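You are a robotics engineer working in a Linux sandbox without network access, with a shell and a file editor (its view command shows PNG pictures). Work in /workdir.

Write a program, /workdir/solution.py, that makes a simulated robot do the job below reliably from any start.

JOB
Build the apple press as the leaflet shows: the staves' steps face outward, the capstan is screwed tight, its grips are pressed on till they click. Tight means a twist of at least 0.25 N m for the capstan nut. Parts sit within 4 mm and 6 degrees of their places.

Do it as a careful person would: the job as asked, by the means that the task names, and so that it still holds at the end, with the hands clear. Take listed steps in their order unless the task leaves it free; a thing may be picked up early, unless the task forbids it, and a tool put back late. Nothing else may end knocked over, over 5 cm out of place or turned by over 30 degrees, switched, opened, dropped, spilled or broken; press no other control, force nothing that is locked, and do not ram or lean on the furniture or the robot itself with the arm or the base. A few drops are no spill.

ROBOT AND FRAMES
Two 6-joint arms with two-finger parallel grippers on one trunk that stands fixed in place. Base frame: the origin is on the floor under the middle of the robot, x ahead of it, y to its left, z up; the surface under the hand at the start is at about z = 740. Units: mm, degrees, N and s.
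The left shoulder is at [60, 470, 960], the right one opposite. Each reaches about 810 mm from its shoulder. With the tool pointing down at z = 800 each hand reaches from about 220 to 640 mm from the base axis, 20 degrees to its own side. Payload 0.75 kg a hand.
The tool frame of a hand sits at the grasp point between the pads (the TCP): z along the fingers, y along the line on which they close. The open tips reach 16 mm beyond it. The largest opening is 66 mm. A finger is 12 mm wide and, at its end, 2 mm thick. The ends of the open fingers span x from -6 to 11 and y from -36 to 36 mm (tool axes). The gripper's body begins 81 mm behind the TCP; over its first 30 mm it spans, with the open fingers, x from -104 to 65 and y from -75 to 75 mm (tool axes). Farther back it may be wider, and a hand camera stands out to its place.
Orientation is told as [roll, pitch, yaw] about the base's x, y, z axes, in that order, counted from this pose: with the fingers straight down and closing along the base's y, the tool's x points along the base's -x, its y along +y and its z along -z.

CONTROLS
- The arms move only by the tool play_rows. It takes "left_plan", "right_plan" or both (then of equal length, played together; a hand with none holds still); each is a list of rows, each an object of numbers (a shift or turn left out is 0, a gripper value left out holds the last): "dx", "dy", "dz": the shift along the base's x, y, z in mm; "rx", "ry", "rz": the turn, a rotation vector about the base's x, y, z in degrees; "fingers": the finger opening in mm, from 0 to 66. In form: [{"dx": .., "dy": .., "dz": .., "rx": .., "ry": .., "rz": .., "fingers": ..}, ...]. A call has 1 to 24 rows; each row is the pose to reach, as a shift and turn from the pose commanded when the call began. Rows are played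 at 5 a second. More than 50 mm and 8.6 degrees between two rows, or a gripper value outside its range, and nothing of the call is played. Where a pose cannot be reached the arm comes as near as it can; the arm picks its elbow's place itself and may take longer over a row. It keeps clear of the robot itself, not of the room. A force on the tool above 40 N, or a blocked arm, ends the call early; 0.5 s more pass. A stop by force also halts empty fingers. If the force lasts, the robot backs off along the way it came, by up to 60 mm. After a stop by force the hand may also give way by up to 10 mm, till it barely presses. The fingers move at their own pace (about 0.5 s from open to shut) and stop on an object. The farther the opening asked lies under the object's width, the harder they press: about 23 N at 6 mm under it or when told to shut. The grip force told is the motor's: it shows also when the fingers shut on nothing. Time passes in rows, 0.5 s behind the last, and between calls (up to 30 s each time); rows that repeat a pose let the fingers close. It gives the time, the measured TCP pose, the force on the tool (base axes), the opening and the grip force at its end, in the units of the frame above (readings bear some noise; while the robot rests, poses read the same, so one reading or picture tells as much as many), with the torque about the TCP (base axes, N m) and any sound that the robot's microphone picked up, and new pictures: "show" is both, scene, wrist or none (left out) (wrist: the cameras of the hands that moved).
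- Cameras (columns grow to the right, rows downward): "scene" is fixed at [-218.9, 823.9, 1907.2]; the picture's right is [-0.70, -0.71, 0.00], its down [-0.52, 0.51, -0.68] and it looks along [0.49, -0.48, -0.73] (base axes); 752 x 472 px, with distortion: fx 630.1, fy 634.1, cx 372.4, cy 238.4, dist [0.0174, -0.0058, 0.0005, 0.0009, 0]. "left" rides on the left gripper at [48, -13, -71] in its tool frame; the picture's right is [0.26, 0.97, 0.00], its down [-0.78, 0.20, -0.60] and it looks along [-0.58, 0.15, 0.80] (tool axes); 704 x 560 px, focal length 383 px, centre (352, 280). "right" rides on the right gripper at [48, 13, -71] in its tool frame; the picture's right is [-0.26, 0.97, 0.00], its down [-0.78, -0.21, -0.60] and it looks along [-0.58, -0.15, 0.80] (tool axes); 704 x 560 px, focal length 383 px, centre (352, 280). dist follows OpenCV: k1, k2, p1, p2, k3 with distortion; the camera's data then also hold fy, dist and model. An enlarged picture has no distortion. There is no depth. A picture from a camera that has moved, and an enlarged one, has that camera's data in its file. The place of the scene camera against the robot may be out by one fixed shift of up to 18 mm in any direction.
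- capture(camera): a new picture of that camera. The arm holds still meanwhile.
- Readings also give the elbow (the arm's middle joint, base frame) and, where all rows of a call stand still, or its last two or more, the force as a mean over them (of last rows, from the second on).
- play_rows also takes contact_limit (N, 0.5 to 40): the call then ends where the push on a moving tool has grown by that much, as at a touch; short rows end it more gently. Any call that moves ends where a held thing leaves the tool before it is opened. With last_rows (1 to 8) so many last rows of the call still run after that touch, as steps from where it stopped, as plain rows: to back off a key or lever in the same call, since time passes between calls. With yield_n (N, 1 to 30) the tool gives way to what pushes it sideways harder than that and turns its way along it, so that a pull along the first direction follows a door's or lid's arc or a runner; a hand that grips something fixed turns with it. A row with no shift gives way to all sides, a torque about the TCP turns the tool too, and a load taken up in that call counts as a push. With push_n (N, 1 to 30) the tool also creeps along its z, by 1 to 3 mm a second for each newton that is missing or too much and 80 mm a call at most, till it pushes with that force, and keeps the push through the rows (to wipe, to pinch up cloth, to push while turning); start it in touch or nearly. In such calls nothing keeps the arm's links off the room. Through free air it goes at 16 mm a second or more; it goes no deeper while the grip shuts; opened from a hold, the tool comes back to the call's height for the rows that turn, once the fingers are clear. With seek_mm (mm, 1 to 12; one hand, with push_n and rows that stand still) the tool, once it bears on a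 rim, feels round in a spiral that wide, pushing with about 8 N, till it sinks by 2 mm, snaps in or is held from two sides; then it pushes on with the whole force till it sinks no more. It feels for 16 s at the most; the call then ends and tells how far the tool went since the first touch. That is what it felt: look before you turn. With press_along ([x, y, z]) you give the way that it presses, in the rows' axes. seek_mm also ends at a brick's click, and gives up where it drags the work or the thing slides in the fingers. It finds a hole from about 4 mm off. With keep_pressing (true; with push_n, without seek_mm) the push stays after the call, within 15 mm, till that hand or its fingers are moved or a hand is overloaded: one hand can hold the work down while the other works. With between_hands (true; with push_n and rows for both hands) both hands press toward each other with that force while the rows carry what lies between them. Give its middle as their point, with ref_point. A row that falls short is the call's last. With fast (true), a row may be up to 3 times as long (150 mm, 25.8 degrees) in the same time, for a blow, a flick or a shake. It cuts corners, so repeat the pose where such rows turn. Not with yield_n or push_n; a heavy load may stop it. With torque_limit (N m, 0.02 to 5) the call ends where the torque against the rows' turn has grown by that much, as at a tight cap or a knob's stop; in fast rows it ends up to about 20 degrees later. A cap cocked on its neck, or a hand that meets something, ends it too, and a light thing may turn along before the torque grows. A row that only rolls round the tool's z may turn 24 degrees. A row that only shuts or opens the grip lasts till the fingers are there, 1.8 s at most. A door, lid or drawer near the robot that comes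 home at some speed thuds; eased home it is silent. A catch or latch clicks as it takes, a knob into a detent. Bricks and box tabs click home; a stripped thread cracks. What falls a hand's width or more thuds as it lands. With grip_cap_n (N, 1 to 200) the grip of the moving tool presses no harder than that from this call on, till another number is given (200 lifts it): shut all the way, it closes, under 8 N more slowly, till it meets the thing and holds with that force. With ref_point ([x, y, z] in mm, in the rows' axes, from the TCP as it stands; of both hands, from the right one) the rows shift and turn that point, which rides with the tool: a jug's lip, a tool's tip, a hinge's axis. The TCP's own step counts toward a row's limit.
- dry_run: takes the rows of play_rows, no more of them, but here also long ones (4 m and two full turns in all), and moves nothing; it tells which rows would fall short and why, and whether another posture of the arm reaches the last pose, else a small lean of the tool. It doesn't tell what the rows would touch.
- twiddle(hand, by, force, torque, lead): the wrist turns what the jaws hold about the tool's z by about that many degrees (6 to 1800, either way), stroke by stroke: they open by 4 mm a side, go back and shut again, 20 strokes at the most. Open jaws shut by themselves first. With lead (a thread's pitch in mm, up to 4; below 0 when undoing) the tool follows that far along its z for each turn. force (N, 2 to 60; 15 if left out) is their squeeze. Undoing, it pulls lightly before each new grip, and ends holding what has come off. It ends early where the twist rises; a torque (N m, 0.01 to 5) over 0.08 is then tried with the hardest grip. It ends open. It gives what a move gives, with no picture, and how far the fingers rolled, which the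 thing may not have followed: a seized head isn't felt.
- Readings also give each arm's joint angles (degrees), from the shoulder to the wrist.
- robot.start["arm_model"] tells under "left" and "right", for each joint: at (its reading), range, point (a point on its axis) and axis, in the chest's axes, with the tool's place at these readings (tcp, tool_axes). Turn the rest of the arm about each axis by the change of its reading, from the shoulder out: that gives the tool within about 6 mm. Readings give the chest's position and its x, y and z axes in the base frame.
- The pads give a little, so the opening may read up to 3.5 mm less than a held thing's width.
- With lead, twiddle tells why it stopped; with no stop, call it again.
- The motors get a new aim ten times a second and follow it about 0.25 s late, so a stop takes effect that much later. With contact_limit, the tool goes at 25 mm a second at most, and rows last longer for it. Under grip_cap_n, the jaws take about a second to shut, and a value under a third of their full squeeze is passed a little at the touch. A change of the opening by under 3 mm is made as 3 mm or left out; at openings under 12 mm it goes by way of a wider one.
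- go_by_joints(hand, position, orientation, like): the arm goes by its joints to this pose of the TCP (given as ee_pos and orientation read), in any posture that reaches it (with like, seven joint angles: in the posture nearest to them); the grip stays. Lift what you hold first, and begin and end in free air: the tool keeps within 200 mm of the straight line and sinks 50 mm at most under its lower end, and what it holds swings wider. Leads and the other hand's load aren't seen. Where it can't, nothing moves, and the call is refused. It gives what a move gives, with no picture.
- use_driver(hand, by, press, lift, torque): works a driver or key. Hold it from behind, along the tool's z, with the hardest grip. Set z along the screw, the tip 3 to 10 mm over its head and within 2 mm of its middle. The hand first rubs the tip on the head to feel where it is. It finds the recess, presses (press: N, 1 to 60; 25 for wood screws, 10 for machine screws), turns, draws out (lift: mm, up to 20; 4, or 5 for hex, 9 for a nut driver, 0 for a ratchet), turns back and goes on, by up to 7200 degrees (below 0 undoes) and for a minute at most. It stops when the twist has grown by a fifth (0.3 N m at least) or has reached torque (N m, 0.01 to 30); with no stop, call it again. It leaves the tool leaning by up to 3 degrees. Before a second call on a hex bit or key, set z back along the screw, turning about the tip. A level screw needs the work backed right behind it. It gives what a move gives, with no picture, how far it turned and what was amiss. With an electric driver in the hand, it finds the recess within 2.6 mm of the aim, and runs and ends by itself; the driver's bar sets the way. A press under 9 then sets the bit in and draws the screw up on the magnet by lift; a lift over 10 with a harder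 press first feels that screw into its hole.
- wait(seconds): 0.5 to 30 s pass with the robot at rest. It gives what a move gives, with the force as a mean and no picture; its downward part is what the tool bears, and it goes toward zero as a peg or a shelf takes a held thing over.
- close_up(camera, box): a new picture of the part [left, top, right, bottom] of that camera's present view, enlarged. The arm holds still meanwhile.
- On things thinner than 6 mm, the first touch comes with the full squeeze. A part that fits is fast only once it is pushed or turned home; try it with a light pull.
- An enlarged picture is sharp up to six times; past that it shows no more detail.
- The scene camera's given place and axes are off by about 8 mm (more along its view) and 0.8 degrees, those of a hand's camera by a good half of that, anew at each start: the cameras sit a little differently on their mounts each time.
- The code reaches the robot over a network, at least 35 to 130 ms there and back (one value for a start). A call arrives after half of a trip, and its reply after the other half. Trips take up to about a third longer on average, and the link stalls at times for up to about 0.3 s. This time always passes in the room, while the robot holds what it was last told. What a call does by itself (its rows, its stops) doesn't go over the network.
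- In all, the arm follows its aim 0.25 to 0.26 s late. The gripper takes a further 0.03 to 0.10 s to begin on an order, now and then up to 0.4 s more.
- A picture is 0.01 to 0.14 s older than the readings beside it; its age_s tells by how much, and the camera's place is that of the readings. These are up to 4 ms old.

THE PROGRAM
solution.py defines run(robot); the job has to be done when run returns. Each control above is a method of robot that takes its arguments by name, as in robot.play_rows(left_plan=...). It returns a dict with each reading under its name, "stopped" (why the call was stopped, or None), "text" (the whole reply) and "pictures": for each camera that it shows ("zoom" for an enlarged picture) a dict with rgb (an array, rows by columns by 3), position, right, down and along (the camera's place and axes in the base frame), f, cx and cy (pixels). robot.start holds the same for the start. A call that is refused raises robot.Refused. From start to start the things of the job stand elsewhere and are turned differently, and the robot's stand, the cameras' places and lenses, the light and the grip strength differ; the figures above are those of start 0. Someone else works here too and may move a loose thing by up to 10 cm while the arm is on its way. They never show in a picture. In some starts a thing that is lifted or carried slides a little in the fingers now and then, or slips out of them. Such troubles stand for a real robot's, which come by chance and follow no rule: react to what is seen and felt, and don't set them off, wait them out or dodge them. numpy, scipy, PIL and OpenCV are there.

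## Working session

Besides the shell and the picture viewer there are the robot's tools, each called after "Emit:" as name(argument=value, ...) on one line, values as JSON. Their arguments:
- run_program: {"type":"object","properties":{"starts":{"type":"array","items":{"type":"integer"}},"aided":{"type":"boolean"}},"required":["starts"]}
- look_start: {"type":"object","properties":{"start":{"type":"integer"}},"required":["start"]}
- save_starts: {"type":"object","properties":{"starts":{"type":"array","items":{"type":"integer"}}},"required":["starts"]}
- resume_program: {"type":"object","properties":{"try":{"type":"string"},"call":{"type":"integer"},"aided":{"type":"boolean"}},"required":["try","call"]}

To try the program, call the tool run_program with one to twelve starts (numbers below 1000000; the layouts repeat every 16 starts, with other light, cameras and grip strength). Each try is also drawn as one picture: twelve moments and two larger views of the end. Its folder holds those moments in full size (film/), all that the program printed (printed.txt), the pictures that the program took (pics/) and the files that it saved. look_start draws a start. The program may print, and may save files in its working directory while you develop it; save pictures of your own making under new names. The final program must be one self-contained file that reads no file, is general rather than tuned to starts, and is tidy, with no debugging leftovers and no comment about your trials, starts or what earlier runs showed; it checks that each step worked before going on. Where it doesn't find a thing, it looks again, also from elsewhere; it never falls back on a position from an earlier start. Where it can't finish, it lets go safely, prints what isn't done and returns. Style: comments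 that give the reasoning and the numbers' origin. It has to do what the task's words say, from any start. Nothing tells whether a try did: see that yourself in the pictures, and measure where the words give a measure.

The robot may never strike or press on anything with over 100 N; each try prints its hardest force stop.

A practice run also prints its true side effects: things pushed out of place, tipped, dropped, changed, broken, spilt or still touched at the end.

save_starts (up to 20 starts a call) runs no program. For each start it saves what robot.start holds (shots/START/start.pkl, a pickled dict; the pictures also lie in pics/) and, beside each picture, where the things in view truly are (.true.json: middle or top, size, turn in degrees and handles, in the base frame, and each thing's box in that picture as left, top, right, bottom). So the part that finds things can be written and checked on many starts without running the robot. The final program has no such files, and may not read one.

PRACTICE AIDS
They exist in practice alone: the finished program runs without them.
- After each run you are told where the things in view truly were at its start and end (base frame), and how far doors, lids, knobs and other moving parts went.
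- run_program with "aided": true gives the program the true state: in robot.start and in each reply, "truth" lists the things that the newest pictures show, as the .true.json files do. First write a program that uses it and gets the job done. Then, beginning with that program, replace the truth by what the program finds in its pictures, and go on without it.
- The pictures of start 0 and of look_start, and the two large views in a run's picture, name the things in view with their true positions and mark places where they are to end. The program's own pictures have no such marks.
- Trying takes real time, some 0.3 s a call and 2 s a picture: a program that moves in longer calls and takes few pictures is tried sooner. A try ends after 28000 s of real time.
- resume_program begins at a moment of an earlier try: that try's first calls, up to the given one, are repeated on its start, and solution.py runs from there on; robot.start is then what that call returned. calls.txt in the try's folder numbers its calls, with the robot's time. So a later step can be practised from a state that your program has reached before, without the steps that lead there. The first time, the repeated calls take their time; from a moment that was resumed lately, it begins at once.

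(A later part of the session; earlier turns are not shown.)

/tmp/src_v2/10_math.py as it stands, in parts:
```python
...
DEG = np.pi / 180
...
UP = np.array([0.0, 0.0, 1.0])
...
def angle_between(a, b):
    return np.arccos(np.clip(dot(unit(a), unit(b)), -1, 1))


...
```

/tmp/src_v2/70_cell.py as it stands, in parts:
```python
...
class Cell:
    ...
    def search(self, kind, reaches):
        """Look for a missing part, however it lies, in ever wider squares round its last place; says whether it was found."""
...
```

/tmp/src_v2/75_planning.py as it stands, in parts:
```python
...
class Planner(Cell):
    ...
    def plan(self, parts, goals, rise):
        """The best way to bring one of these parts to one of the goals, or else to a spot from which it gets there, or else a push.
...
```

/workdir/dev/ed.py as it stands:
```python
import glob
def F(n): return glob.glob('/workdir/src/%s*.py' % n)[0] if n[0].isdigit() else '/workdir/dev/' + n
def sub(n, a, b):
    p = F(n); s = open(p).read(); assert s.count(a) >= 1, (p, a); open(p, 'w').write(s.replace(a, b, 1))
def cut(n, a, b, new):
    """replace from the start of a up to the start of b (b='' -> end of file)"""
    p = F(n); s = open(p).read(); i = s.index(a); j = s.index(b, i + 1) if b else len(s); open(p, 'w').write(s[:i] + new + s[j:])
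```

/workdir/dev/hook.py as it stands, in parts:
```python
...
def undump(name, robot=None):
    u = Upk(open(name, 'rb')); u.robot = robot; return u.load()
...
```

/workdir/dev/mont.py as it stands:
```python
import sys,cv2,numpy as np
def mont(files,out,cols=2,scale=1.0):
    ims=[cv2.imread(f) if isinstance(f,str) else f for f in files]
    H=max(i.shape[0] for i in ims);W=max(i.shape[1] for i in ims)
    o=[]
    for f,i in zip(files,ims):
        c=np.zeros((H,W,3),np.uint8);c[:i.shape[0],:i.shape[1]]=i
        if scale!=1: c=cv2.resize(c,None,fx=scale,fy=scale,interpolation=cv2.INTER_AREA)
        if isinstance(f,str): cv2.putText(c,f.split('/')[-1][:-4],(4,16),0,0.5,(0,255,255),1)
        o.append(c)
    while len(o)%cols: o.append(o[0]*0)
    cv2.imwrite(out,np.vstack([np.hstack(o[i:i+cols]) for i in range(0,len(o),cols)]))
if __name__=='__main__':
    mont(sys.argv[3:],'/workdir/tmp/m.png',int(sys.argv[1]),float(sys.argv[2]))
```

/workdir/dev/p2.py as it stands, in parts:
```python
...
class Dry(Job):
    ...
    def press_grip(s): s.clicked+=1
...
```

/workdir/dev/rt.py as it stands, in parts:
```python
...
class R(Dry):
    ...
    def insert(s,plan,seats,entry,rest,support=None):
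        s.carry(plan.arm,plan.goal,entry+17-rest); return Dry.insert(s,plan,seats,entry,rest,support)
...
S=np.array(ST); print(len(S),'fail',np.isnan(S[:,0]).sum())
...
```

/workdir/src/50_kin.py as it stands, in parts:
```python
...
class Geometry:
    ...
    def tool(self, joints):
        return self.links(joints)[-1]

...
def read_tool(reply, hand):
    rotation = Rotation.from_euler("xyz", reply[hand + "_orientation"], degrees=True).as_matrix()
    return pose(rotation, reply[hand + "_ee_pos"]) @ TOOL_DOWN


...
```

```bash
cd /workdir && cat src/60_space.py src/55_arm.py; cat dev/hook.py
```

```text
# ---------------------------------------------------------------- free space

class Relief:
    """The height of everything on the table, on a 1 mm grid, and the same grown sideways by several reaches."""

    CORNER, SIZE = np.array([150, -900]), np.array([850, 1750])
    REACHES = np.array([0, 1, 2, 3, 4, 6, 8, 11, 15, 20, 25])
    FAR = 25.0

    def __init__(self, table, things, edge=0.0):
        self.table, self.edge = table, edge  # the table's height, and the x of its near edge
        top = np.zeros(self.SIZE[::-1], np.int16)  # in quarter millimetres
        faces = [place(frame, shape.faces[shape.normals @ frame[2, :3] > 0.01]) for shape, frame in things]
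        for face in sorted(np.concatenate(faces), key=lambda face: face[:, 2].max()):
            corners = np.round((face[:, :2] - self.CORNER) * 16).astype(np.int32)
            cv2.fillConvexPoly(top, corners, max(int(4 * (face[:, 2].max() - table)), 0), shift=4)
        layers = []
        for reach in range(self.REACHES[-1] + 1):
            if reach in self.REACHES:
                layers.append(top)
            top = cv2.dilate(top, cv2.getStructuringElement(cv2.MORPH_RECT if reach % 2 else cv2.MORPH_CROSS, (3, 3)))
        self.layers = cv2.merge(layers).reshape(-1, len(layers))

    def cells(self, points):
        index = np.clip(points[..., :2] - self.CORNER + 0.5, 0, self.SIZE - 1).astype(np.int32)
        return index[..., 1] * self.SIZE[0] + index[..., 0]

    def height(self, points, layer=0):
        return self.table + self.layers[self.cells(points), layer] / 4

    def tall(self, points, layer=0):
        """Whether the points are at something taller than the press, such as the leaflet."""
        return self.height(points, layer) > self.table + 250

    def gap_under(self, points):
        """How high the points are over what might bear them; nothing stays on a tall thing."""
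        return points[..., 2] - np.where(self.tall(points, 5), self.table, self.height(points, 5))

    def clearance(self, points):
        """Each point's distance from the nearest thing, up to FAR; below zero inside one."""
        cells, level = self.cells(points), points[..., 2] - self.table
        near = level - self.layers[cells, -1] / 4 < self.FAR
        above = (level[near, None] - self.layers[cells[near]] / 4).astype(np.float32)
        beside = np.hypot(np.maximum(above[:, 1:], 0), (self.REACHES[:-1] + 0.5).astype(np.float32)).min(1)
        result = np.full(level.shape, self.FAR)
        result[near] = np.minimum(np.minimum(above[:, 0], beside), self.FAR)
        return result

    def shows(self, eyes, points):
        """Whether the line from each point to its eye runs free."""
        heading = unit(eyes - points)[..., None, :]
        along = points[..., None, :] + heading * np.r_[8:60:5, 60:200:9][:, None]
        return (along[..., 2] > self.height(along)).all(-1)


class Around:
    """The room round a part, which a height map would fill in under it."""

    def __init__(self, relief, part):
        self.relief, self.part = relief, part

    def clearance(self, points):
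        local, shape = place(inverse(self.part.frame), points), self.part.kind.shape
        near, result = norm(local - shape.middle) < shape.radius + 8, self.relief.clearance(points)
        result[near] = np.minimum(result[near], self.part.kind.skin.query(local[near], distance_upper_bound=8)[0] - 2)
        return result


class Body:
    """Points on an arm and what it carries, to try against a relief."""

    def __init__(self, arm):
        self.arm = arm
        self.fingers = np.concatenate([finger.surface(5.0)[0] + [0, side * 1e-3, 0] for finger, side in zip(FINGERS, (1, -1))])
        self.palm = palm_shape(arm.hand).surface(11.0)[0]
        self.forearm = box(-28, 28, -32, 32, -200, 25).surface(22.0)[0]

    def room(self, relief, joints, gap):
        """At each posture, the fingers' clearance and that of the rest. The farther from the fingertips, the more room is kept."""
        gap = np.broadcast_to(gap, len(joints))
        if len(joints) > 300:  # in portions, to spare memory
            return np.hstack([self.room(relief, joints[k:k + 300], gap[k:k + 300]) for k in range(0, len(joints), 300)])
        _, _, wrist, _, tool = self.arm.geometry.links(joints)
        fingers = self.fingers + np.sign(self.fingers[:, 1:2]) * [0, 0.5, 0] * gap[:, None, None]
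        near, far = ((relief.clearance(place(tool, points)) - 0.03 * np.maximum(-points[..., 2], 0)).min(-1)
                     for points in (fingers, self.palm))
        return near, np.minimum(far, relief.clearance(place(wrist, self.forearm)).min(-1) - 8)

    def clearance(self, relief, joints, gap, cargo=np.zeros((0, 3))):
        """The least clearance at each posture, with points that the hand carries; these have to stay over the table.

        The lowest 30 mm over the table count as taken, since a part may have been moved there unseen.
        """
        points = place(self.arm.geometry.tool(joints), np.r_[cargo, [TIP]])
        inside = points[..., 0].mean(-1) - relief.edge + (0 if len(cargo) else np.inf)
        return np.min([*self.room(relief, joints, gap), relief.clearance(points).min(-1),
                       points[..., 2].min(-1) - relief.table - 30, inside], 0)

    def route(self, relief, goal, gap, cargo):
        """Corners of a free way in joint space. While none is found, the search gets finer and then the margin smaller."""
        for margin, count in ((16, 150 if len(cargo) else 60), (16, 250), (11, 250), (8, 250), (8, 250)):
            if corners := self.road(relief, np.array([self.arm.joints, goal]), gap, cargo, margin, count):
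                return corners
        raise Trouble(f"the {self.arm.hand} arm finds no free way")

    def road(self, relief, ends, gap, cargo, margin, count):
        """The shortest way between two postures on a random road map, whose legs are tried only when used."""
        arm = self.arm
        stems = arm.geometry.joints(shift(z=np.arange(0, 221, 20))[:, None] @ arm.geometry.tool(ends))
        stems = np.where(arm.allows(stems)[..., None], stems, ends)
        tight = np.maximum.accumulate(self.clearance(relief, stems.reshape(-1, 6), gap, cargo).reshape(-1, 2)).ravel() - 1.5

        def free(first, second, margin=margin):
            path = first + (second - first) * np.linspace(0, 1, int(arm.distance(first, second) / 12) + 3)[:, None]
            # Near an end that is itself in a tight place, and straight above it, the margin starts from what there is.
            needed = tight + 0.2 * np.maximum(arm.distance(path[:, None], stems.reshape(-1, 6)) - 10, 0)
            return (self.clearance(relief, path, gap, cargo) >= np.minimum(needed.min(1), margin)).all()

        if free(*ends):
            return [ends[1]]
        nodes = ends[0] + (ends[1] - ends[0]) * RANDOM.uniform(-0.1, 1.1, (count, 1)).clip(0, 1)
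        # Most of the detours lift the hand and draw it in.
        nodes += RANDOM.normal([0, -12, 3, 0, -4, 0], [6, 9, 12, 9, 12, 9], (count, 6)) * RANDOM.uniform(0.3, 3.5, (count, 1)) * DEG
        nodes = np.r_[stems[1::2].reshape(-1, 6), nodes[self.clearance(relief, nodes, gap, cargo) > margin]]
        nodes = np.r_[ends, nodes[arm.allows(nodes)]]
        cost, tried = arm.distance(nodes[:, None], nodes) + 60, set()
        if len(cargo):  # a part is carried low, so that it can't fall far
            cost += 4 * np.maximum(place(arm.geometry.tool(nodes), cargo)[..., 2].min(1) - relief.table - 170, 0)
        cost[0, 1] = np.inf
        for _ in range(400):
            before = dijkstra(cost, indices=0, return_predecessors=True)[1]
            chain = [1]
            while chain[0] > 0:
                chain.insert(0, before[chain[0]])
            if chain[0] < 0:
                break
            for leg in zip(chain, chain[1:]):
                if leg not in tried and not free(*nodes[list(leg)]):
                    cost[leg] = np.inf
                    break
                tried.add(leg)
            else:
                return list(nodes[chain[1:]])
        return None


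def finger_occluders(tool, gap):
    """The fingers, a little nearer to the camera and to each other than they are, so that their edges are hidden too."""
    return [(finger, tool @ shift(0.6, side * (gap / 2 - 0.7), 0.7)) for finger, side in zip(FINGERS, (1, -1))] + [
        (finger, tool @ shift(0.6, side * (gap / 2 + 0.7), 0.7)) for finger, side in zip(FINGERS, (1, -1))]


def vantage_points(arm, targets, distances, elevations, count=4000):
    """Random reachable postures whose camera has one of the targets in the part of its picture above the fingers."""
    targets = np.atleast_2d(targets)
    targets = targets[RANDOM.integers(len(targets), size=count)]
    bearing, roll = RANDOM.uniform(-np.pi, np.pi, (2, count))
    looking = (pose(position=targets) @ turn(2, bearing) @ turn(1, (90 + RANDOM.uniform(*elevations, count)) * DEG)
               @ turn(2, roll) @ shift(z=-RANDOM.uniform(*distances, count)))
    cameras = looking @ turn(1, RANDOM.normal(0, 4, count) * DEG) @ turn(0, -RANDOM.uniform(12, 22, count) * DEG)
    joints = arm.geometry.joints(cameras @ inverse(arm.calibration.mount(arm.hand)))
    return joints[arm.allows(joints)]


def in_view(arm, joints, points, relief=None):
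    """Per posture and point, whether the camera would show it past the open fingers."""
    mount, tools = arm.calibration.mount(arm.hand), arm.geometry.tool(joints)
    in_tool = place(inverse(tools), points)
    local = place(inverse(mount), in_tool)
    # The picture spans 0.92 and 0.73 of the distance to either side; a margin is left for the arm's errors.
    seen = (abs(local[..., 0]) < 0.85 * local[..., 2]) & (abs(local[..., 1]) < 0.67 * local[..., 2])
    for finger, frame in finger_occluders(np.eye(4), OPEN - 6)[:2]:
        seen[seen] = ~finger.hides(mount[:3, 3] - frame[:3, 3], in_tool[seen] - frame[:3, 3])
    if relief:
        posture, point = np.nonzero(seen)
        seen[seen] = relief.shows((tools @ mount)[posture, :3, 3], points[point])
    return seen


# ---------------------------------------------------------------- moving a soft arm

OPEN = 66.0


class Stopped(Trouble):
    """The robot ended a move by itself."""


class Friction:
    """How far a joint's aim must lie beyond the place where it is to stop.

    A joint sags with its load, and sticks within a band that widens with the load. The
    figures are the joints' measured lags in slow moves up and down; each settled move refines them.
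    """

    def __init__(self):
        # Per joint, in degrees: sag per N m, band, band per N m, and a rest that follows what is carried.
        self.values = np.array([[0, 0.12, 0, 0], [-0.185, 0.73, 0.062, 0], [-0.14, 0.25, 0.08, 0],
                                [0, 0.12, 0, 0], [-0.5, 0.2, 0, 0], [0, 0.15, 0, 0]]) * DEG
        doubt = np.array([[0, 0.04, 0, 0.02], [0.02, 0.15, 0.015, 0.08], [0.04, 0.1, 0.02, 0.08],
                          [0, 0.05, 0, 0.05], [0.3, 0.06, 0, 0.05], [0, 0.05, 0, 0.05]]) * DEG
        self.covariance = doubt[:, :, None] ** 2 * np.eye(4)

    @staticmethod
    def terms(load, way):
        return np.stack([load, way, way * abs(load), np.ones_like(load)], -1)

    def lead(self, load, way):
        return dot(self.terms(load, way), self.values)

    def learn(self, load, way, lead, noise):
        for joint in np.nonzero(way)[0]:
            terms, covariance = self.terms(load, way)[joint], self.covariance[joint]
            covariance[3, 3] += (0.015 * DEG) ** 2
            variance = terms @ covariance @ terms + noise[joint] ** 2
            surprise = lead[joint] - terms @ self.values[joint]
            if surprise ** 2 < 12 * variance:
                gain = covariance @ terms / variance
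                self.values[joint] += gain * surprise
                covariance -= np.outer(gain, gain) * variance


class Arm:
    """One arm, commanded in true joint angles."""

    # Readings kept well inside the joints' ranges, away from a straight elbow or wrist,
    # and from postures in which the hand comes near its own arm.
    LOWEST = np.array([-110, -40, 33, -165, 14, -168]) * DEG
    HIGHEST = np.array([110, 69, 145, 165, 114, 168]) * DEG
    # N m per radian that a joint trails its aim, and how many N m friction leaves unsure. The
    # lag tells a push far better than the force reading does, which is 20 N out along a stretched arm.
    STIFFNESS = np.array([110, 310, 410, 50, 115, 18.0])
    UNSURE = np.array([0.4, 2.0, 1.5, 3.0, 0.4, 1.0])

    def __init__(self, robot, hand, calibration, heard):
        self.robot, self.hand, self.calibration, self.heard = robot, hand, calibration, heard
        self.geometry, self.friction = calibration.geometry[hand], Friction()
        self.reply = {key: value for key, value in robot.start.items() if key.startswith(hand)}
        self.aim = read_tool(self.reply, hand)  # the pose last commanded, from which rows count
        self.anchored = False  # whether that pose is truly known
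        self.held = None  # a part, with its pose in the tool's frame
        self.pinched = 0.0  # the gap at which the fingers first held it

    @property
    def offsets(self):
        return self.calibration.offsets(self.hand)

    @property
    def readings(self):
        return self.geometry.joints(read_tool(self.reply, self.hand))

    @property
    def joints(self):
        return self.readings + self.offsets

    @property
    def tool(self):
        return self.geometry.tool(self.joints)

    @property
    def gap(self):
        return self.reply[self.hand + "_finger_gap"]

    def allows(self, joints, slack=0.0):
        return ((joints - self.offsets > self.LOWEST - slack) & (joints - self.offsets < self.HIGHEST + slack)).all(-1)

    def strain(self, joints):
        """A cost that grows toward the limits; a nearly straight elbow is the least exact."""
        room = np.minimum(joints - self.offsets - self.LOWEST, self.HIGHEST - joints + self.offsets)
        return dot(np.exp(-np.maximum(room, 0) / (np.array([6, 4, 12, 10, 8, 8]) * DEG)), [1, 1, 2, 1, 1.5, 1])

    def load(self, joints):
        """Gravity's torque on each joint in N m, from rough masses in kg."""
        shoulder, elbow, wrist, palm, tool = self.geometry.links(joints)
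        at = [link[..., :3, 3] for link in (shoulder, elbow, wrist, tool)]
        masses = [(1, 0.8, 0.3 * at[0] + 0.7 * at[1]), (2, 0.75, 0.38 * at[1] + 0.62 * at[2]),
                  (4, 0.75, 0.57 * at[2] + 0.43 * at[3]), (4, self.held.kind.mass if self.held else 0, at[3])]
        result = np.zeros(np.shape(joints))
        for joint, link in ((1, shoulder), (2, elbow), (4, palm)):
            for last, mass, centre in masses:
                if last >= joint:
                    result[..., joint] += 9.81e-3 * mass * dot(np.cross(UP, centre - link[..., :3, 3]), link[..., :3, 1])
        return result

    def note(self, reply):
        self.reply.update({key: value for key, value in reply.items() if key.startswith(self.hand)})
        self.heard.update(re.findall("[a-z]+", str(reply.get("heard") or "")))

    def anchor(self):
        """Command the present pose outright, since rows count from a pose that no reading tells."""
        aim = self.geometry.tool(self.readings + self.friction.lead(self.load(self.joints), np.zeros(6)))
        angles = Rotation.from_matrix((aim @ TOOL_DOWN)[:3, :3]).as_euler("xyz", degrees=True)
        with suppress(self.robot.Refused):  # then it is tried again before the next move
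            self.note(self.robot.go_by_joints(hand=self.hand, position=aim[:3, 3].tolist(), orientation=angles.tolist(),
                                              like=list(self.reply[self.hand + "_joint angles"])))
            self.aim, self.anchored = aim, True

    def play(self, path, ways, fingers=None):
        """Play true joint angles as rows, each led by what friction asks for the way that its joints go."""
        if not self.anchored:
            self.anchor()
        aims = []
        for aim in self.geometry.tool(path - self.offsets + self.friction.lead(self.load(path), ways)):
            last = aims[-1] if aims else self.aim
            step = step_of(inverse(last) @ aim)
            pieces = int(max(norm(step[:3]) / 48, norm(step[3:]) / (8.3 * DEG))) + 1
            aims += [last @ nudge(step * k / pieces) for k in range(1, pieces + 1)]
        for first in range(0, len(aims), 24):
            rows = []
            for aim in aims[first:first + 24]:
                change = np.r_[aim[:3, 3] - self.aim[:3, 3], step_of(aim @ inverse(self.aim))[3:] / DEG]
                rows.append(dict(zip(("dx", "dy", "dz", "rx", "ry", "rz"), change.tolist())))
                if fingers is not None:
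                    rows[-1]["fingers"] = float(fingers)
            reply = self.robot.play_rows(**{self.hand + "_plan": rows})
            self.note(reply)
            self.aim = aim
            if reply["stopped"] or "out of reach" in reply["text"]:
                self.aim, self.anchored = read_tool(reply, self.hand), False
                raise Stopped(f"the {self.hand} arm was stopped: {reply['stopped'] or 'out of reach'}")

    def follow(self, path, fingers=None, free=True, hold=2):
        """Go along joint angles, one row each, and rest with the aim in the middle of the sticking band.

        An aim left at the band's edge would let the arm creep on. Only a free move teaches
        the friction model.
        """
        start = self.joints
        steps = np.diff(np.r_[[start], path], axis=0)
        ways = np.clip(steps / (0.02 * DEG), -1, 1)
        path = np.r_[[start], path, np.repeat(path[-1:], hold + 1, 0)]
        ways = np.r_[0.8 * ways[:1], ways, np.repeat(ways[-1:], hold, 0), np.zeros((1, 6))]
        lead = self.friction.lead(self.load(path[-1]), ways[-2])
        self.play(path, ways, fingers)
        if free:
            went = (self.joints - path[max(len(path) - hold - 6, 0)]) * ways[-2]
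            # Each call's aim comes out some 0.35 mm and 0.15 degrees off.
            noise = np.sqrt(np.linalg.inv(self.geometry.jacobian(path[-1])) ** 2 @ np.repeat([0.35, 0.15 * DEG], 3) ** 2)
            way = np.where((went > 0.03 * DEG) & (abs(ways[-2]) == 1), ways[-2], 0)
            self.friction.learn(self.load(path[-1]), way, lead + path[-1] - self.joints, noise + 0.03 * DEG)

    def travel(self, corners, fingers=None, speed=30.0):
        """Go through joint-space corners, easing in and out of each leg; speed is in mm a row."""
        last = self.joints
        path = [] if fingers is None or abs(fingers - self.gap) < 2 else [last] * 2
        for corner in corners:
            rows = int(1.5 * self.distance(last, corner) / speed) + 2
            path += [last + (corner - last) * (1 - np.cos(np.pi * k / rows)) / 2 for k in range(1, rows + 1)]
            last = corner
        self.follow(np.array(path), fingers)

    @staticmethod
    def distance(first, second):
        """About how far the hand's parts travel between two postures."""
        return norm((second - first) * [600, 600, 400, 260, 260, 200])

    def line(self, tool, speed):
        """Joint angles along a straight line to a tool pose, and which of them the arm can get to."""
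        step = step_of(inverse(self.tool) @ tool)
        rows = int((norm(step[:3]) + 100 * norm(step[3:])) / speed) + 1
        path = self.geometry.joints(self.tool @ nudge(step * np.arange(1, rows + 1)[:, None] / rows))
        return path, np.minimum.accumulate(self.allows(path, np.array([5, 1, 5, 6, 6, 4]) * DEG))

    def slide(self, tool, speed=8.0, free=True):
        path, possible = self.line(tool, speed)
        if not possible.all():
            raise Trouble(f"the {self.hand} arm can't reach that far")
        self.follow(path, free=free)

    def rise(self, height, speed=8.0):
        """Go straight up, as far as the arm can."""
        path, possible = self.line(shift(z=height) @ self.tool, speed)
        if possible.any():
            self.follow(path[possible], free=False)

    def settle(self, tool, point=np.zeros(3), within=0.6, tries=4):
        """Correct till a point that rides with the tool is over its place; height may be off by more."""
        def error():
            return norm((place(self.tool, point[None]) - place(tool, point[None]))[0] * [1, 1, 0.4])

        for _ in range(tries):
            if error() < within and norm(step_of(inverse(tool) @ self.tool)[3:]) < 0.6 * DEG:
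                break
            self.follow(self.geometry.joints(tool)[None])
        if error() > within + 4:
            self.anchored = False
            raise Trouble(f"the {self.hand} hand stays {error():.0f} mm off its aim")

    def set_fingers(self, opening, rows=3):
        self.play(np.repeat(self.joints[None], rows, 0), np.zeros((rows, 6)), opening)

    def levers(self, point):
        """N m on each joint for a newton along x, y and z at a point that rides with the tool."""
        jacobian = self.geometry.jacobian(self.joints)
        return (jacobian[:3] + np.cross(jacobian[3:].T, self.tool[:3, :3] @ point).T) / 1000

    def push(self, point, force):
        """Aim so far past the present posture that a point which can't move pushes with this force, and no other way."""
        aim = self.joints + force @ self.levers(point) / self.STIFFNESS
        self.play(np.repeat(aim[None], 6, 0), np.zeros((6, 6)))

    def felt(self, point, aim):
        """The force with which a point pushes, from how far the joints trail an aim."""
        levers = self.levers(point) / self.UNSURE
        return np.linalg.solve(levers @ levers.T + np.eye(3) / 30 ** 2, levers @ ((aim - self.joints) * self.STIFFNESS / self.UNSURE))


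# ======== development harness (not part of the final program)
import pickle, time, traceback, os, io
np.set_printoptions(precision=2, suppress=True, linewidth=200)
LOG = []
KINDS = {kind.name: kind for kind in (STRAINER, BOARD, SPACER, COLLAR, STAVE, HOOP, NUT, GRIP, FULL_RACK)}
U6 = np.array([1, 1, 1, DEG, DEG, DEG])
class Spy:
    def __init__(s, robot, n=0):
        s._r = robot; s.n = n; s.start = robot.start; s.Refused = robot.Refused; s.truth = {}; s.last = None; s.time = 0
    def __getattr__(s, name):
        f = getattr(s._r, name)
        def call(**kw):
            r = f(**kw); s.n += 1; s.last = r; s.time = r.get('time', s.time)
            LOG.append(dict(n=s.n, name=name, kw=kw, r={k: v for k, v in r.items() if k != 'pictures'}))
            odd = [l for l in r.get('text', '').split('\n') if 'short' in l or 'sound' in l or 'heard' in l]
            if r.get('stopped') or odd: print('  #%d' % s.n, name, r.get('stopped'), odd)
            return r
        return call
class Pk(pickle.Pickler):
    def persistent_id(s, o):
        if isinstance(o, Spy): return ('robot',)
        if isinstance(o, type) and globals().get(o.__name__) is o: return ('g', o.__name__)
        if type(o).__name__ == 'Kind': return ('kind', o.name)
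        if isinstance(o, (Relief, Body)): return ('none',)
        if isinstance(o, Picture): return ('pic', dict(rgb=cv2.imencode('.png', o.image.rgb)[1].tobytes(), f=o.focal, cx=o.centre[0] + .5, cy=o.centre[1] + .5), o.frame)
        if isinstance(o, np.ndarray) and o.dtype == np.uint8 and o.ndim == 3: return ('im', cv2.imencode('.png', o)[1].tobytes())
class Upk(pickle.Unpickler):
    robot = None
    def persistent_load(s, p):
        dec = lambda b: cv2.imdecode(np.frombuffer(b, np.uint8), 1)
        if p[0] == 'robot': return s.robot
        if p[0] == 'g': return globals()[p[1]]
        if p[0] == 'kind': return KINDS[p[1]]
        if p[0] == 'im': return dec(p[1])
        if p[0] == 'pic': return Picture({**p[1], 'rgb': dec(p[1]['rgb'])}, p[2])
def dump(name, x):
    with open(name, 'wb') as f: Pk(f).dump(x)
def undump(name, robot=None):
    u = Upk(open(name, 'rb')); u.robot = robot; return u.load()
def checkpoint(c, tag=''):
    dump('ck_%04d.pkl' % c.robot.n, c); print('checkpoint', c.robot.n, tag)
def upgrade(c):
    c.last_seen = {k: v if v.ndim == 2 else shift(*(v - k.shape.middle)) for k, v in c.last_seen.items()}
    if not hasattr(c, 'easel'): c.easel = easel(c.blocks.faces[:, 0, 0] + 2.5, c.blocks.faces[:, 0, 1] + 2.5, c.table)
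def restore(robot, path):
    robot.n = int(path.split('_')[-1][:-4]) if robot else 0; c = undump(path, robot); c.bodies = {h: Body(a) for h, a in c.arms.items()}
    upgrade(c); c.remap()
    return c
def truth(c, name=None):
    for t in c.robot.last.get('truth', []):
        if name is None or t['name'] == name: print('   TRUE', t['name'], t['centre'], t['yaw'], t['tilt'])
def zoomview(c, arm, target, dist, el, bearing, half):
    q = vantage_points(arm, target, dist, el, 20000); eye = (arm.geometry.tool(q) @ c.calibration.mount(arm.hand))[:, :3, 3] - target
    q = q[np.argsort(abs(wrap(np.arctan2(eye[:, 1], eye[:, 0]) - bearing * DEG)))]
    q = c.free_postures(arm, q, 200); c.go(arm, q[0], OPEN); p = c.shoot(arm)
    uv = p.project(target[None])[0]; h = half * p.focal / norm(p.frame[:3, 3] - target)
    bx = [max(uv[0] - h * 1.257, 0), max(uv[1] - h, 0), min(uv[0] + h * 1.257, 704), min(uv[1] + h, 560)]
    d = c.robot.close_up(camera=arm.hand, box=[int(v) for v in bx])['pictures']['zoom']; c.shots.append((arm.hand, d, arm.gap))
def old2new(c):
    k = c.calibration; k.values[26] += 2; k.guess[26] += 2; k.views = [(h, q, T @ shift(z=2), w) for h, q, T, w in k.views]
    for p in c.built:
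        if p.kind is STAVE: p.frame[2, 3] = 0
    c.remap(); return c
```

```bash
cd /workdir && cat > /tmp/e.py <<'E'
from lib import *
import re
for run in ['055_start111','055_start112','045_start90','044_start67','044_start79','042_start62','040_start48']:
    L=undump(f'/workdir/runs/{run}/log.pkl'); txt=open(f'/workdir/runs/{run}/printed.txt').read()
    byn={l['n']:l for l in L}
    for m in re.finditer(r'plan capstan nut (\w+) final \S+ w 8[^#]*#(\d+) taken',txt):
        h,n=m.group(1),int(m.group(2))
        k=n
        while h+'_ee_pos' not in byn[k]['r'] or byn[k]['name']=='capture': k-=1
        T0=read_tool(byn[k]['r'],h); up=T0[:3,:3].T@UP; T=T0; out=[]
        for j in range(n+1,n+8):
            l=byn[j]
            if l['name']=='capture': break
            if l['name']!='play_rows' or h+'_plan' not in l['kw']: continue
            for r in l['kw'][h+'_plan']:
                R=Rotation.from_rotvec([r['rx'],r['ry'],r['rz']],degrees=True).as_matrix()@T[:3,:3]
                out.append(angle_between(R@up,UP)/DEG)
            T=read_tool(l['r'],h)
        print(run,h,n,'gap',byn[k]['r'][h+'_finger_gap'],'force',byn[k]['r'][h+'_grasp_force'],'max tilt %.0f'%max(out),np.round(out[::4]))
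E
dev/x /tmp/e.py
```

```text
055_start111 right 637 gap 7.2 force 33.2 max tilt 60 [ 1.  1.  1.  5. 10. 18. 28. 38. 47. 53. 57. 58. 59. 59. 60. 57. 53. 46. 38. 28. 19. 11.  5.  2.  1.]
055_start111 right 674 gap 7.0 force 33.4 max tilt 99 [ 2.  9. 22. 22. 27. 37. 49. 65. 82. 94. 99. 97. 83. 66. 47. 30. 17.  7.  5.  5.]
055_start111 right 720 gap 7.0 force 33.3 max tilt 30 [ 1.  6. 17. 27. 30. 28. 28. 28. 27. 24. 21. 16. 12.  6.  3.  4.  5.]
055_start112 right 520 gap 7.2 force 32.9 max tilt 38 [ 1.  8. 23. 36. 33. 20.  6.  2.]
045_start90 right 462 gap 7.2 force 33.3 max tilt 64 [ 0. 10. 32. 55. 64. 59. 50. 37. 22. 11.  4.  3.]
044_start67 right 564 gap 7.2 force 32.6 max tilt 48 [ 1.  8. 22. 37. 46. 45. 44. 42. 38. 33. 26. 19. 13.  7.  4.  4.]
044_start79 right 590 gap 7.2 force 32.5 max tilt 28 [ 1.  1.  2.  6. 11. 17. 24. 27. 28. 28. 26. 25. 28. 27. 26. 22. 18. 13.  8.  8.  7.  5.  4.]
042_start62 right 825 gap 7.6 force 28.0 max tilt 2 [1. 1. 1. 1. 2. 2. 1. 1. 0.]
040_start48 right 437 gap 7.2 force 33.0 max tilt 2 [1. 2. 2. 2. 2. 1. 1. 1. 1.]
```

```bash
cd /workdir && cat > /tmp/e.py <<'E'
from lib import *
import re,os
rows=[]
for d in sorted(glob.glob('/workdir/runs/04[0-6]_*')+glob.glob('/workdir/runs/055_*')+glob.glob('/workdir/runs/03[89]_*')):
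    run=os.path.basename(d)
    if not os.path.exists(d+'/log.pkl'): continue
    try: L=undump(d+'/log.pkl')
    except Exception as e: print(run,e); continue
    txt=open(d+'/printed.txt').read(); byn={l['n']:l for l in L}
    for m in re.finditer(r'plan ([a-z ]+?) (left|right) (final|RELAY).*? w (\d+)[^#]*#(\d+) taken',txt):
        kind,h,n=m.group(1),m.group(2),int(m.group(5))
        k=n
        while k in byn and (h+'_ee_pos' not in byn[k]['r'] or byn[k]['name']=='capture'): k-=1
        if k not in byn: continue
        T0=read_tool(byn[k]['r'],h); up=T0[:3,:3].T@UP; T=T0; out=[]; slip=None
        for j in range(n+1,n+8):
            if j not in byn: break
            l=byn[j]
            if l['name']=='capture': break
            if l['name']!='play_rows' or h+'_plan' not in l['kw']: continue
            st=l['r'].get('stopped'); plan=l['kw'][h+'_plan']
            if st and 'held thing' in st: plan=plan[:int(re.search(r'row (\d+)',st).group(1))]
            for r in plan:
                R=Rotation.from_rotvec([r['rx'],r['ry'],r['rz']],degrees=True).as_matrix()@T[:3,:3]
                out.append(angle_between(R@up,UP)/DEG)
            T=read_tool(l['r'],h)
            if st and 'held thing' in st: slip=out[-1]; break
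        if out: rows.append((kind,run,n,m.group(3),max(out),len(out),slip))
for kind in sorted({r[0] for r in rows}):
    R=[r for r in rows if r[0]==kind and r[3]=='final']
    print(kind,len(R),'tilt pct',np.percentile([r[4] for r in R],[25,50,75,90,100]).round(),'rows',np.percentile([r[5] for r in R],[25,50,75,90]).round(),'slips',[(r[1],round(r[4]),r[5],round(r[6])) for r in rows if r[0]==kind and r[6] is not None])
E
dev/x /tmp/e.py; grep -ac "held thing" runs/03[89]_*/printed.txt runs/04[0-6]_*/printed.txt runs/055*/printed.txt | tr '\n' ' ' | sed 's/runs.//g; s/.printed.txt//g'
```

```text
basket hoop 39 tilt pct [11. 15. 20. 26. 32.] rows [34. 41. 46. 49.] slips [('045_start95', 19, 23, 19), ('055_start112', 10, 8, 10)]
capstan grip 69 tilt pct [86. 88. 89. 91. 95.] rows [48. 55. 66. 79.] slips []
capstan nut 42 tilt pct [11. 17. 28. 47. 99.] rows [38. 46. 58. 69.] slips [('046_start95', 46, 47, 46)]
pressing board 48 tilt pct [ 14.  23.  61.  78. 100.] rows [45. 58. 70. 76.] slips [('038_start43', 0, 1, 0)]
spacer block 99 tilt pct [ 10.  16.  28.  44. 102.] rows [34. 44. 54. 66.] slips [('042_start61', 6, 7, 6)]
stave 415 tilt pct [ 10.  17.  32.  59. 105.] rows [42. 53. 66. 81.] slips [('042_start58', 6, 11, 6), ('042_start61', 1, 6, 1)]
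strainer plate 60 tilt pct [15. 19. 28. 39. 49.] rows [37. 44. 63. 69.] slips [('040_start63', 14, 29, 5), ('044_start73', 7, 13, 7)]
thrust collar 49 tilt pct [ 8. 12. 19. 26. 66.] rows [31. 35. 56. 60.] slips [('038_start45', 8, 9, 8)]
038_start38:0 038_start40:0 038_start41:0 038_start42:0 038_start43:4 038_start44:0 038_start45:4 038_start47:0 039_start43:0 040_start48:0 040_start51:0 040_start53:2 040_start56:0 040_start57:2 040_start59:0 040_start60:0 040_start63:2 041_start63:0 042_start49:2 042_start50:4 042_start52:0 042_start54:0 042_start55:2 042_start58:3 042_start61:4 042_start62:0 044_start64:0 044_start67:0 044_start70:0 044_start72:0 044_start73:2 044_start75:0 044_start77:0 044_start79:4 045_start85:0 045_start86:0 045_start88:0 045_start89:0 045_start90:0 045_start91:0 045_start93:0 045_start95:4 046_start95:2 055_start111:0 055_start112:6 055_start118:0 
```

```bash
cd /workdir && cat dev/rt.py; cat src/10_math.py; sed -n 1,62p src/50_kin.py
```

```text
from p2 import *
import p2
Arm.joints=property(lambda s:s.q); Arm.gap=property(lambda s:s.g)
class R(Dry):
    def take(s,plan):
        Dry.take(s,plan); a=plan.arm; a.g=plan.width; a.q=a.geometry.joints(shift(z=45)@plan.tool)
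    def carry(s,arm,goal,up):
        q=arm.geometry.joints(shift(z=up)@goal@inverse(arm.held.frame)); cargo=place(arm.held.frame,arm.held.kind.points); t=time.time()
        try: cs=[arm.q]+s.bodies[arm.hand].route(s.relief,q,arm.g,cargo)
        except Trouble: ST.append((np.nan,)*5); return
        path=np.concatenate([a+(b-a)*np.linspace(0,1,20)[:,None] for a,b in zip(cs,cs[1:])]); P=place(arm.geometry.tool(path),cargo)
        ST.append((P[...,2].min(1).max()-s.table,P[...,0].mean(1).min()-(s.base[0,3]-260),sum(arm.distance(a,b) for a,b in zip(cs,cs[1:])),len(cs)-1,time.time()-t))
    def lay_down(s,arm,spot): s.carry(arm,spot,25); Dry.lay_down(s,arm,spot)
    def insert(s,plan,seats,entry,rest,support=None):
        s.carry(plan.arm,plan.goal,entry+17-rest); return Dry.insert(s,plan,seats,entry,rest,support)
    def shove(s,parts): raise Trouble('x')
ST=[]
for n in sys.argv[1:]:
    c=ck(sorted(glob.glob('/workdir/runs/%s/ck_*.pkl'%n))[0]); c.__class__=R; c.within_reach=True; c.centred=False; c.log=[]
    for a in c.arms.values(): a.q=a.readings; a.g=66
    try:
        while 1: c.todo()[0][1]()
    except Trouble as e: pass
S=np.array(ST); print(len(S),'fail',np.isnan(S[:,0]).sum())
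for name,v in zip(('peak','edge','length','legs','cpu'),S.T): print(name,np.nanpercentile(v,[0,10,50,75,90,100]).round(1))
"""Builds the apple press with two soft arms.

The arms' readings are some degrees off, so each arm first calibrates itself on the
bolted-down press base. Parts are then found by colour and measured by fitting edge
models to pictures: on the table, again in the fingers, and once more in their place.
The base lies beyond the reach of an upright hand, so every grasp is planned, leaning
as far as reach demands and checked against a height map of the table.

Lengths are mm. Angles are radians unless written with DEG. Poses are 4x4 matrices.
"""
import copy
import re
from collections import Counter, deque
from contextlib import suppress
from functools import cached_property, lru_cache, partial
from itertools import product

import cv2
import numpy as np
from scipy.optimize import least_squares
from scipy.sparse.csgraph import dijkstra
from scipy.spatial import KDTree
from scipy.spatial.transform import Rotation
from scipy.stats import theilslopes

DEG = np.pi / 180
HANDS = ("left", "right")
UP = np.array([0.0, 0.0, 1.0])
RANDOM = np.random.default_rng(0)


class Trouble(Exception):
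    """A step didn't work; the message says what was seen or felt."""


# ---------------------------------------------------------------- poses

def pose(rotation=np.eye(3), position=(0, 0, 0)):
    """Poses from rotations and positions; like most helpers here it takes stacks too."""
    rotation, position = np.asarray(rotation), np.asarray(position)
    result = np.zeros(np.broadcast_shapes(rotation.shape[:-2], position.shape[:-1]) + (4, 4))
    result[..., :3, :3], result[..., :3, 3], result[..., 3, 3] = rotation, position, 1
    return result


def turn(axis, angle):
    """The pose that turns about the x (0), y (1) or z (2) axis."""
    i, j = (axis + 1) % 3, (axis + 2) % 3
    result = np.zeros(np.shape(angle) + (4, 4))
    result[..., axis, axis] = result[..., 3, 3] = 1
    result[..., i, i] = result[..., j, j] = np.cos(angle)
    result[..., j, i] = np.sin(angle)
    result[..., i, j] = -np.sin(angle)
    return result


def shift(x=0.0, y=0.0, z=0.0):
    return pose(position=np.stack(np.broadcast_arrays(x, y, z), -1))


def inverse(frame):
    back = np.swapaxes(frame[..., :3, :3], -1, -2)
    return pose(back, -(back @ frame[..., :3, 3:])[..., 0])


def place(frame, points):
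    """Points (n, 3) given in a frame, as seen from outside it."""
    return points @ np.swapaxes(frame[..., :3, :3], -1, -2) + frame[..., None, :3, 3]


def nudge(step):
    """The pose for a shift and a rotation vector."""
    step = np.asarray(step, float)
    return pose(Rotation.from_rotvec(step[..., 3:]).as_matrix(), step[..., :3])


def step_of(frame):
    """The shift and rotation vector of a pose: the reverse of nudge."""
    return np.concatenate([frame[..., :3, 3], Rotation.from_matrix(frame[..., :3, :3]).as_rotvec()], -1)


def norm(vectors):
    return np.linalg.norm(vectors, axis=-1)


def unit(vectors):
    return vectors / (norm(vectors)[..., None] + 1e-12)


def dot(a, b):
    return (a * b).sum(-1)


def angle_between(a, b):
    return np.arccos(np.clip(dot(unit(a), unit(b)), -1, 1))


def wrap(angle, period=2 * np.pi):
    return (angle + period / 2) % period - period / 2


def yaw_of(frame):
    return np.arctan2(frame[..., 1, 0], frame[..., 0, 0])


def spread(*sizes):
    """A covariance from standard deviations: three shifts in mm, three turns in degrees."""
    return np.diag((np.array(sizes, float) * [1, 1, 1, DEG, DEG, DEG]) ** 2)


def respread(covariance, frame):
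    """A pose's covariance in its own axes, from one given in the axes that it stands in."""
    axes = np.kron(np.eye(2), frame[:3, :3].T)
    return axes @ covariance @ axes.T


# ---------------------------------------------------------------- arm geometry

class Geometry:
    """One arm: waist, shoulder, elbow, then a ball wrist of roll, pitch and spin."""

    ELBOW_SET = np.arctan2(60, 300)  # the upper arm runs 300 mm up and 60 mm forward

    def __init__(self, start, hand):
        model = start["arm_model"][hand]
        points = np.array(model["point"])
        self.shoulder = np.round(start["chest position"]) + points[1]
        self.upper, self.fore = np.hypot(300, 60), round(norm(points[5] - points[3]))
        self.hand = norm(points[5] - model["tcp"])
        # The camera's stated place can be some millimetres from its usual one, and a held part would seem shifted by as much.
        stated = inverse(read_tool(start, hand)) @ read_camera(start["pictures"][hand])
        self.mount = pose(camera_mount(hand)[:3, :3], stated[:3, 3])

    def links(self, joints):
        """Frames at the shoulder, elbow and wrist (before and after its pitch), and the tool's."""
        waist, lift, bend, roll, pitch, spin = np.moveaxis(np.asarray(joints), -1, 0)
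        shoulder = shift(*self.shoulder) @ turn(2, waist) @ turn(1, lift + self.ELBOW_SET)
        elbow = shoulder @ shift(z=self.upper) @ turn(1, bend - self.ELBOW_SET)
        wrist = elbow @ shift(z=self.fore) @ turn(2, roll)
        palm = wrist @ turn(1, pitch)
        return shoulder, elbow, wrist, palm, palm @ turn(2, spin) @ shift(z=self.hand)

    def tool(self, joints):
        return self.links(joints)[-1]

    def joints(self, tool):
        """Elbow up and wrist bent forward. Out of reach, the elbow comes out straight."""
        x, y, z = np.moveaxis(tool[..., :3, 3] - tool[..., :3, 2] * self.hand - self.shoulder, -1, 0)
        cosine = (x * x + y * y + z * z - self.upper ** 2 - self.fore ** 2) / (2 * self.upper * self.fore)
        bend, waist = np.arccos(np.clip(cosine, -1, 1)), np.arctan2(y, x)
        lift = np.arctan2(np.hypot(x, y), z) - np.arctan2(self.fore * np.sin(bend), self.upper + self.fore * np.cos(bend))
        rest = inverse(turn(2, waist) @ turn(1, lift + bend)) @ tool
        return np.stack([waist, lift - self.ELBOW_SET, bend + self.ELBOW_SET, np.arctan2(rest[..., 1, 2], rest[..., 0, 2]),
                         np.arccos(np.clip(rest[..., 2, 2], -1, 1)), np.arctan2(rest[..., 2, 1], -rest[..., 2, 0])], -1)

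    def jacobian(self, joints):
        shoulder, elbow, wrist, palm, tool = self.links(joints)
        axes = np.array([UP, shoulder[:3, 1], elbow[:3, 1], wrist[:3, 2], palm[:3, 1], tool[:3, 2]])
        points = np.array([link[:3, 3] for link in (shoulder, shoulder, elbow, wrist, wrist, wrist)])
        return np.r_[np.cross(axes, tool[:3, 3] - points).T, axes.T]


def read_tool(reply, hand):
    rotation = Rotation.from_euler("xyz", reply[hand + "_orientation"], degrees=True).as_matrix()
    return pose(rotation, reply[hand + "_ee_pos"]) @ TOOL_DOWN


def read_camera(data):
    rotation = Rotation.from_matrix(np.c_[data["right"], data["down"], data["along"]])
    return pose(rotation.as_matrix(), data["position"])


class Calibration:
    """Where the arms, their cameras and the press base truly are.

    Each joint reads wrong by a constant of a few degrees, and each camera sits a few
```

```bash
cd /workdir && cat dev/p2.py | head -50 && python3 - <<'E'
import sys; sys.path.insert(0,'/workdir/dev')
from ed import *
sub('rt.py',"len(cs)-1,time.time()-t))","len(cs)-1,time.time()-t,tilt(arm,path))); KS.append(arm.held.kind.name)")
sub('rt.py',"ST.append((np.nan,)*5); return","ST.append((np.nan,)*6); KS.append(arm.held.kind.name); return")
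sub('rt.py',"ST=[]\n","""ST=[];KS=[]
def tilt(arm,path):
    u=arm.geometry.tool(path)[:,2,:3]; return ((angle_between(u,u[0])+angle_between(u,u[-1])-angle_between(u[0],u[-1]))/2).max()/DEG
""")
sub('rt.py',"'cpu'),S.T): print(name,np.nanpercentile(v,[0,10,50,75,90,100]).round(1))","""'cpu','tilt'),S.T): print(name,np.nanpercentile(v,[0,10,50,75,90,100]).round(1))
for k in sorted(set(KS)): print(k,np.nanpercentile(S[np.array(KS)==k,5],[25,50,75,90,100]).round())""")
E
time dev/x rt.py 040_start48 040_start51 040_start56 040_start59 045_start90 045_start93 045_start95 042_start62 2>&1 | tail -20
```

```text
from world import *
import sys
class Dry(Job):
    def take(s,plan):
        s.arm=plan.arm; plan.arm.held=Part(plan.part.kind,plan.in_hand); s.loose.remove(plan.part); s.remap()
        s.log.append('%s%s%.1f'%(plan.part.kind.name.split()[-1][:3],plan.arm.hand[0].upper(),plan.cost)+('w%d'%plan.width if plan.part.kind is NUT else ''))
    def lay_down(s,arm,spot): s.loose.append(Part(arm.held.kind,spot)); arm.held=None; s.remap(); s.log[-1]+='>%d,%d'%tuple(spot[:2,3])
    def insert(s,plan,seats,entry,rest,support=None):
        g=(np.eye(4) if support is None else support.frame)@seats
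        return g[apart(plan.part.kind,s.base@g,plan.goal).argmin()]
    def leave(s,arm,seat,rise): s.built.append(Part(arm.held.kind,seat)); arm.held=None; s.remap()
    def release(s,arm,parts,frame,rise): parts.append(Part(arm.held.kind,frame)); arm.held=None; s.remap()
    def go(s,*a): pass
    def check_hold(s,*a): pass
    def lose(s,part): s.log.append('SHOVE>%d,%d'%tuple(part.middle[:2])); s.remap()
    def find(s,kind,every=0): return [p for p in s.loose if p.kind is kind]
    def recover(s): raise Trouble('stop')
    def screw_down(s): s.built[-1].frame=shift(z=NUT_SEAT)@turn(2,RANDOM.uniform(0,6)); s.remap(); s.tight=True
    def press_grip(s): s.clicked+=1
    def poise(s,*a):
        try: Job.poise(s,*a)
        except Trouble as t: s.log.append('POISE FAIL')
        raise Trouble('end')
for m in ('slide','settle','rise'): setattr(Arm,m,lambda *a,**k:None)
if __name__=='__main__':
  for n in sys.argv[1:]:
    if n.isdigit(): c=world(int(n),Dry)
    else: c=ck(sorted(glob.glob('/workdir/runs/%s/ck_*.pkl'%n))[0]); c.__class__=Dry; c.last_seen={}; c.within_reach=c.tight=c.tried=c.centred=False; c.clicked=0
    c.log=[]; t=time.time()
    if len([p for p in c.loose if p.kind is GRIP])<2: c.loose.append(Part(GRIP,c.free_spots(GRIP,c.arms['right'])[0])); c.remap()
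    try:
        while 1: name,f=c.todo()[0]; f()
    except Trouble as e: c.log.append('' if str(e)=='end' else 'FAIL '+name+str(e))
    print(n,'%.0fs'%(time.time()-t),' '.join(c.log),flush=True)
Traceback (most recent call last):
  File "/workdir/dev/rt.py", line 24, in <module>
    while 1: c.todo()[0][1]()
             ~~~~~~^^
  File "/workdir/src/90_job.py", line 32, in todo
    (self.unclicked, "press the grip on till it clicks", self.press_grip),
     ^^^^^^^^^^^^^^
  File "/workdir/src/90_job.py", line 19, in unclicked
    return max(len(self.placed(GRIP)) - self.heard["snap"] + self.heard["pop"], 0)
                                        ~~~~~~~~~~^^^^^^^^
TypeError: 'set' object is not subscriptable
real	0m1.366s
user	0m1.449s
sys	0m0.080s
```

```bash
cd /workdir && python3 - <<'E'
import sys; sys.path.insert(0,'/workdir/dev')
from ed import *
sub('rt.py',"c.log=[]\n","c.log=[]; c.heard=Counter(); c.tried=c.checked=False\n")
sub('p2.py',"def press_grip(s): s.clicked+=1","def press_grip(s): s.heard['snap']+=1")
sub('p2.py',"c.clicked=0","c.checked=False; c.heard=Counter()")
E
time dev/x rt.py 040_start48 040_start51 040_start56 040_start59 045_start90 045_start93 045_start95 042_start62 2>&1 | tail -20
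```

```text
Traceback (most recent call last):
  File "/workdir/dev/rt.py", line 24, in <module>
    while 1: c.todo()[0][1]()
             ~~~~~~~~~~~~~~^^
  File "/workdir/src/90_job.py", line 225, in put_grip
    self.bring(GRIP, np.concatenate([pin @ GRIP.likes for pin in pins]), PIN_TOP - BAR_TOP, 0, partial(self.leave, rise=35), nut)
    ~~~~~~~~~~^^^^^^^^^^^^^^^^^^^^^^^^^^^^^^^^^^^^^^^^^^^^^^^^^^^^^^^^^^^^^^^^^^^^^^^^^^^^^^^^^^^^^^^^^^^^^^^^^^^^^^^^^^^^^^^^^^^
  File "/workdir/src/80_handling.py", line 280, in bring
    plan = self.plan(parts, shift(z=rest + 1) @ goals, entry - rest + 18)
  File "/workdir/src/75_planning.py", line 109, in plan
    kind, arms = parts[0].kind, list(self.arms.values())
                 ~~~~~^^^
IndexError: list index out of range
real	3m1.328s
user	2m58.234s
sys	0m0.357s
```

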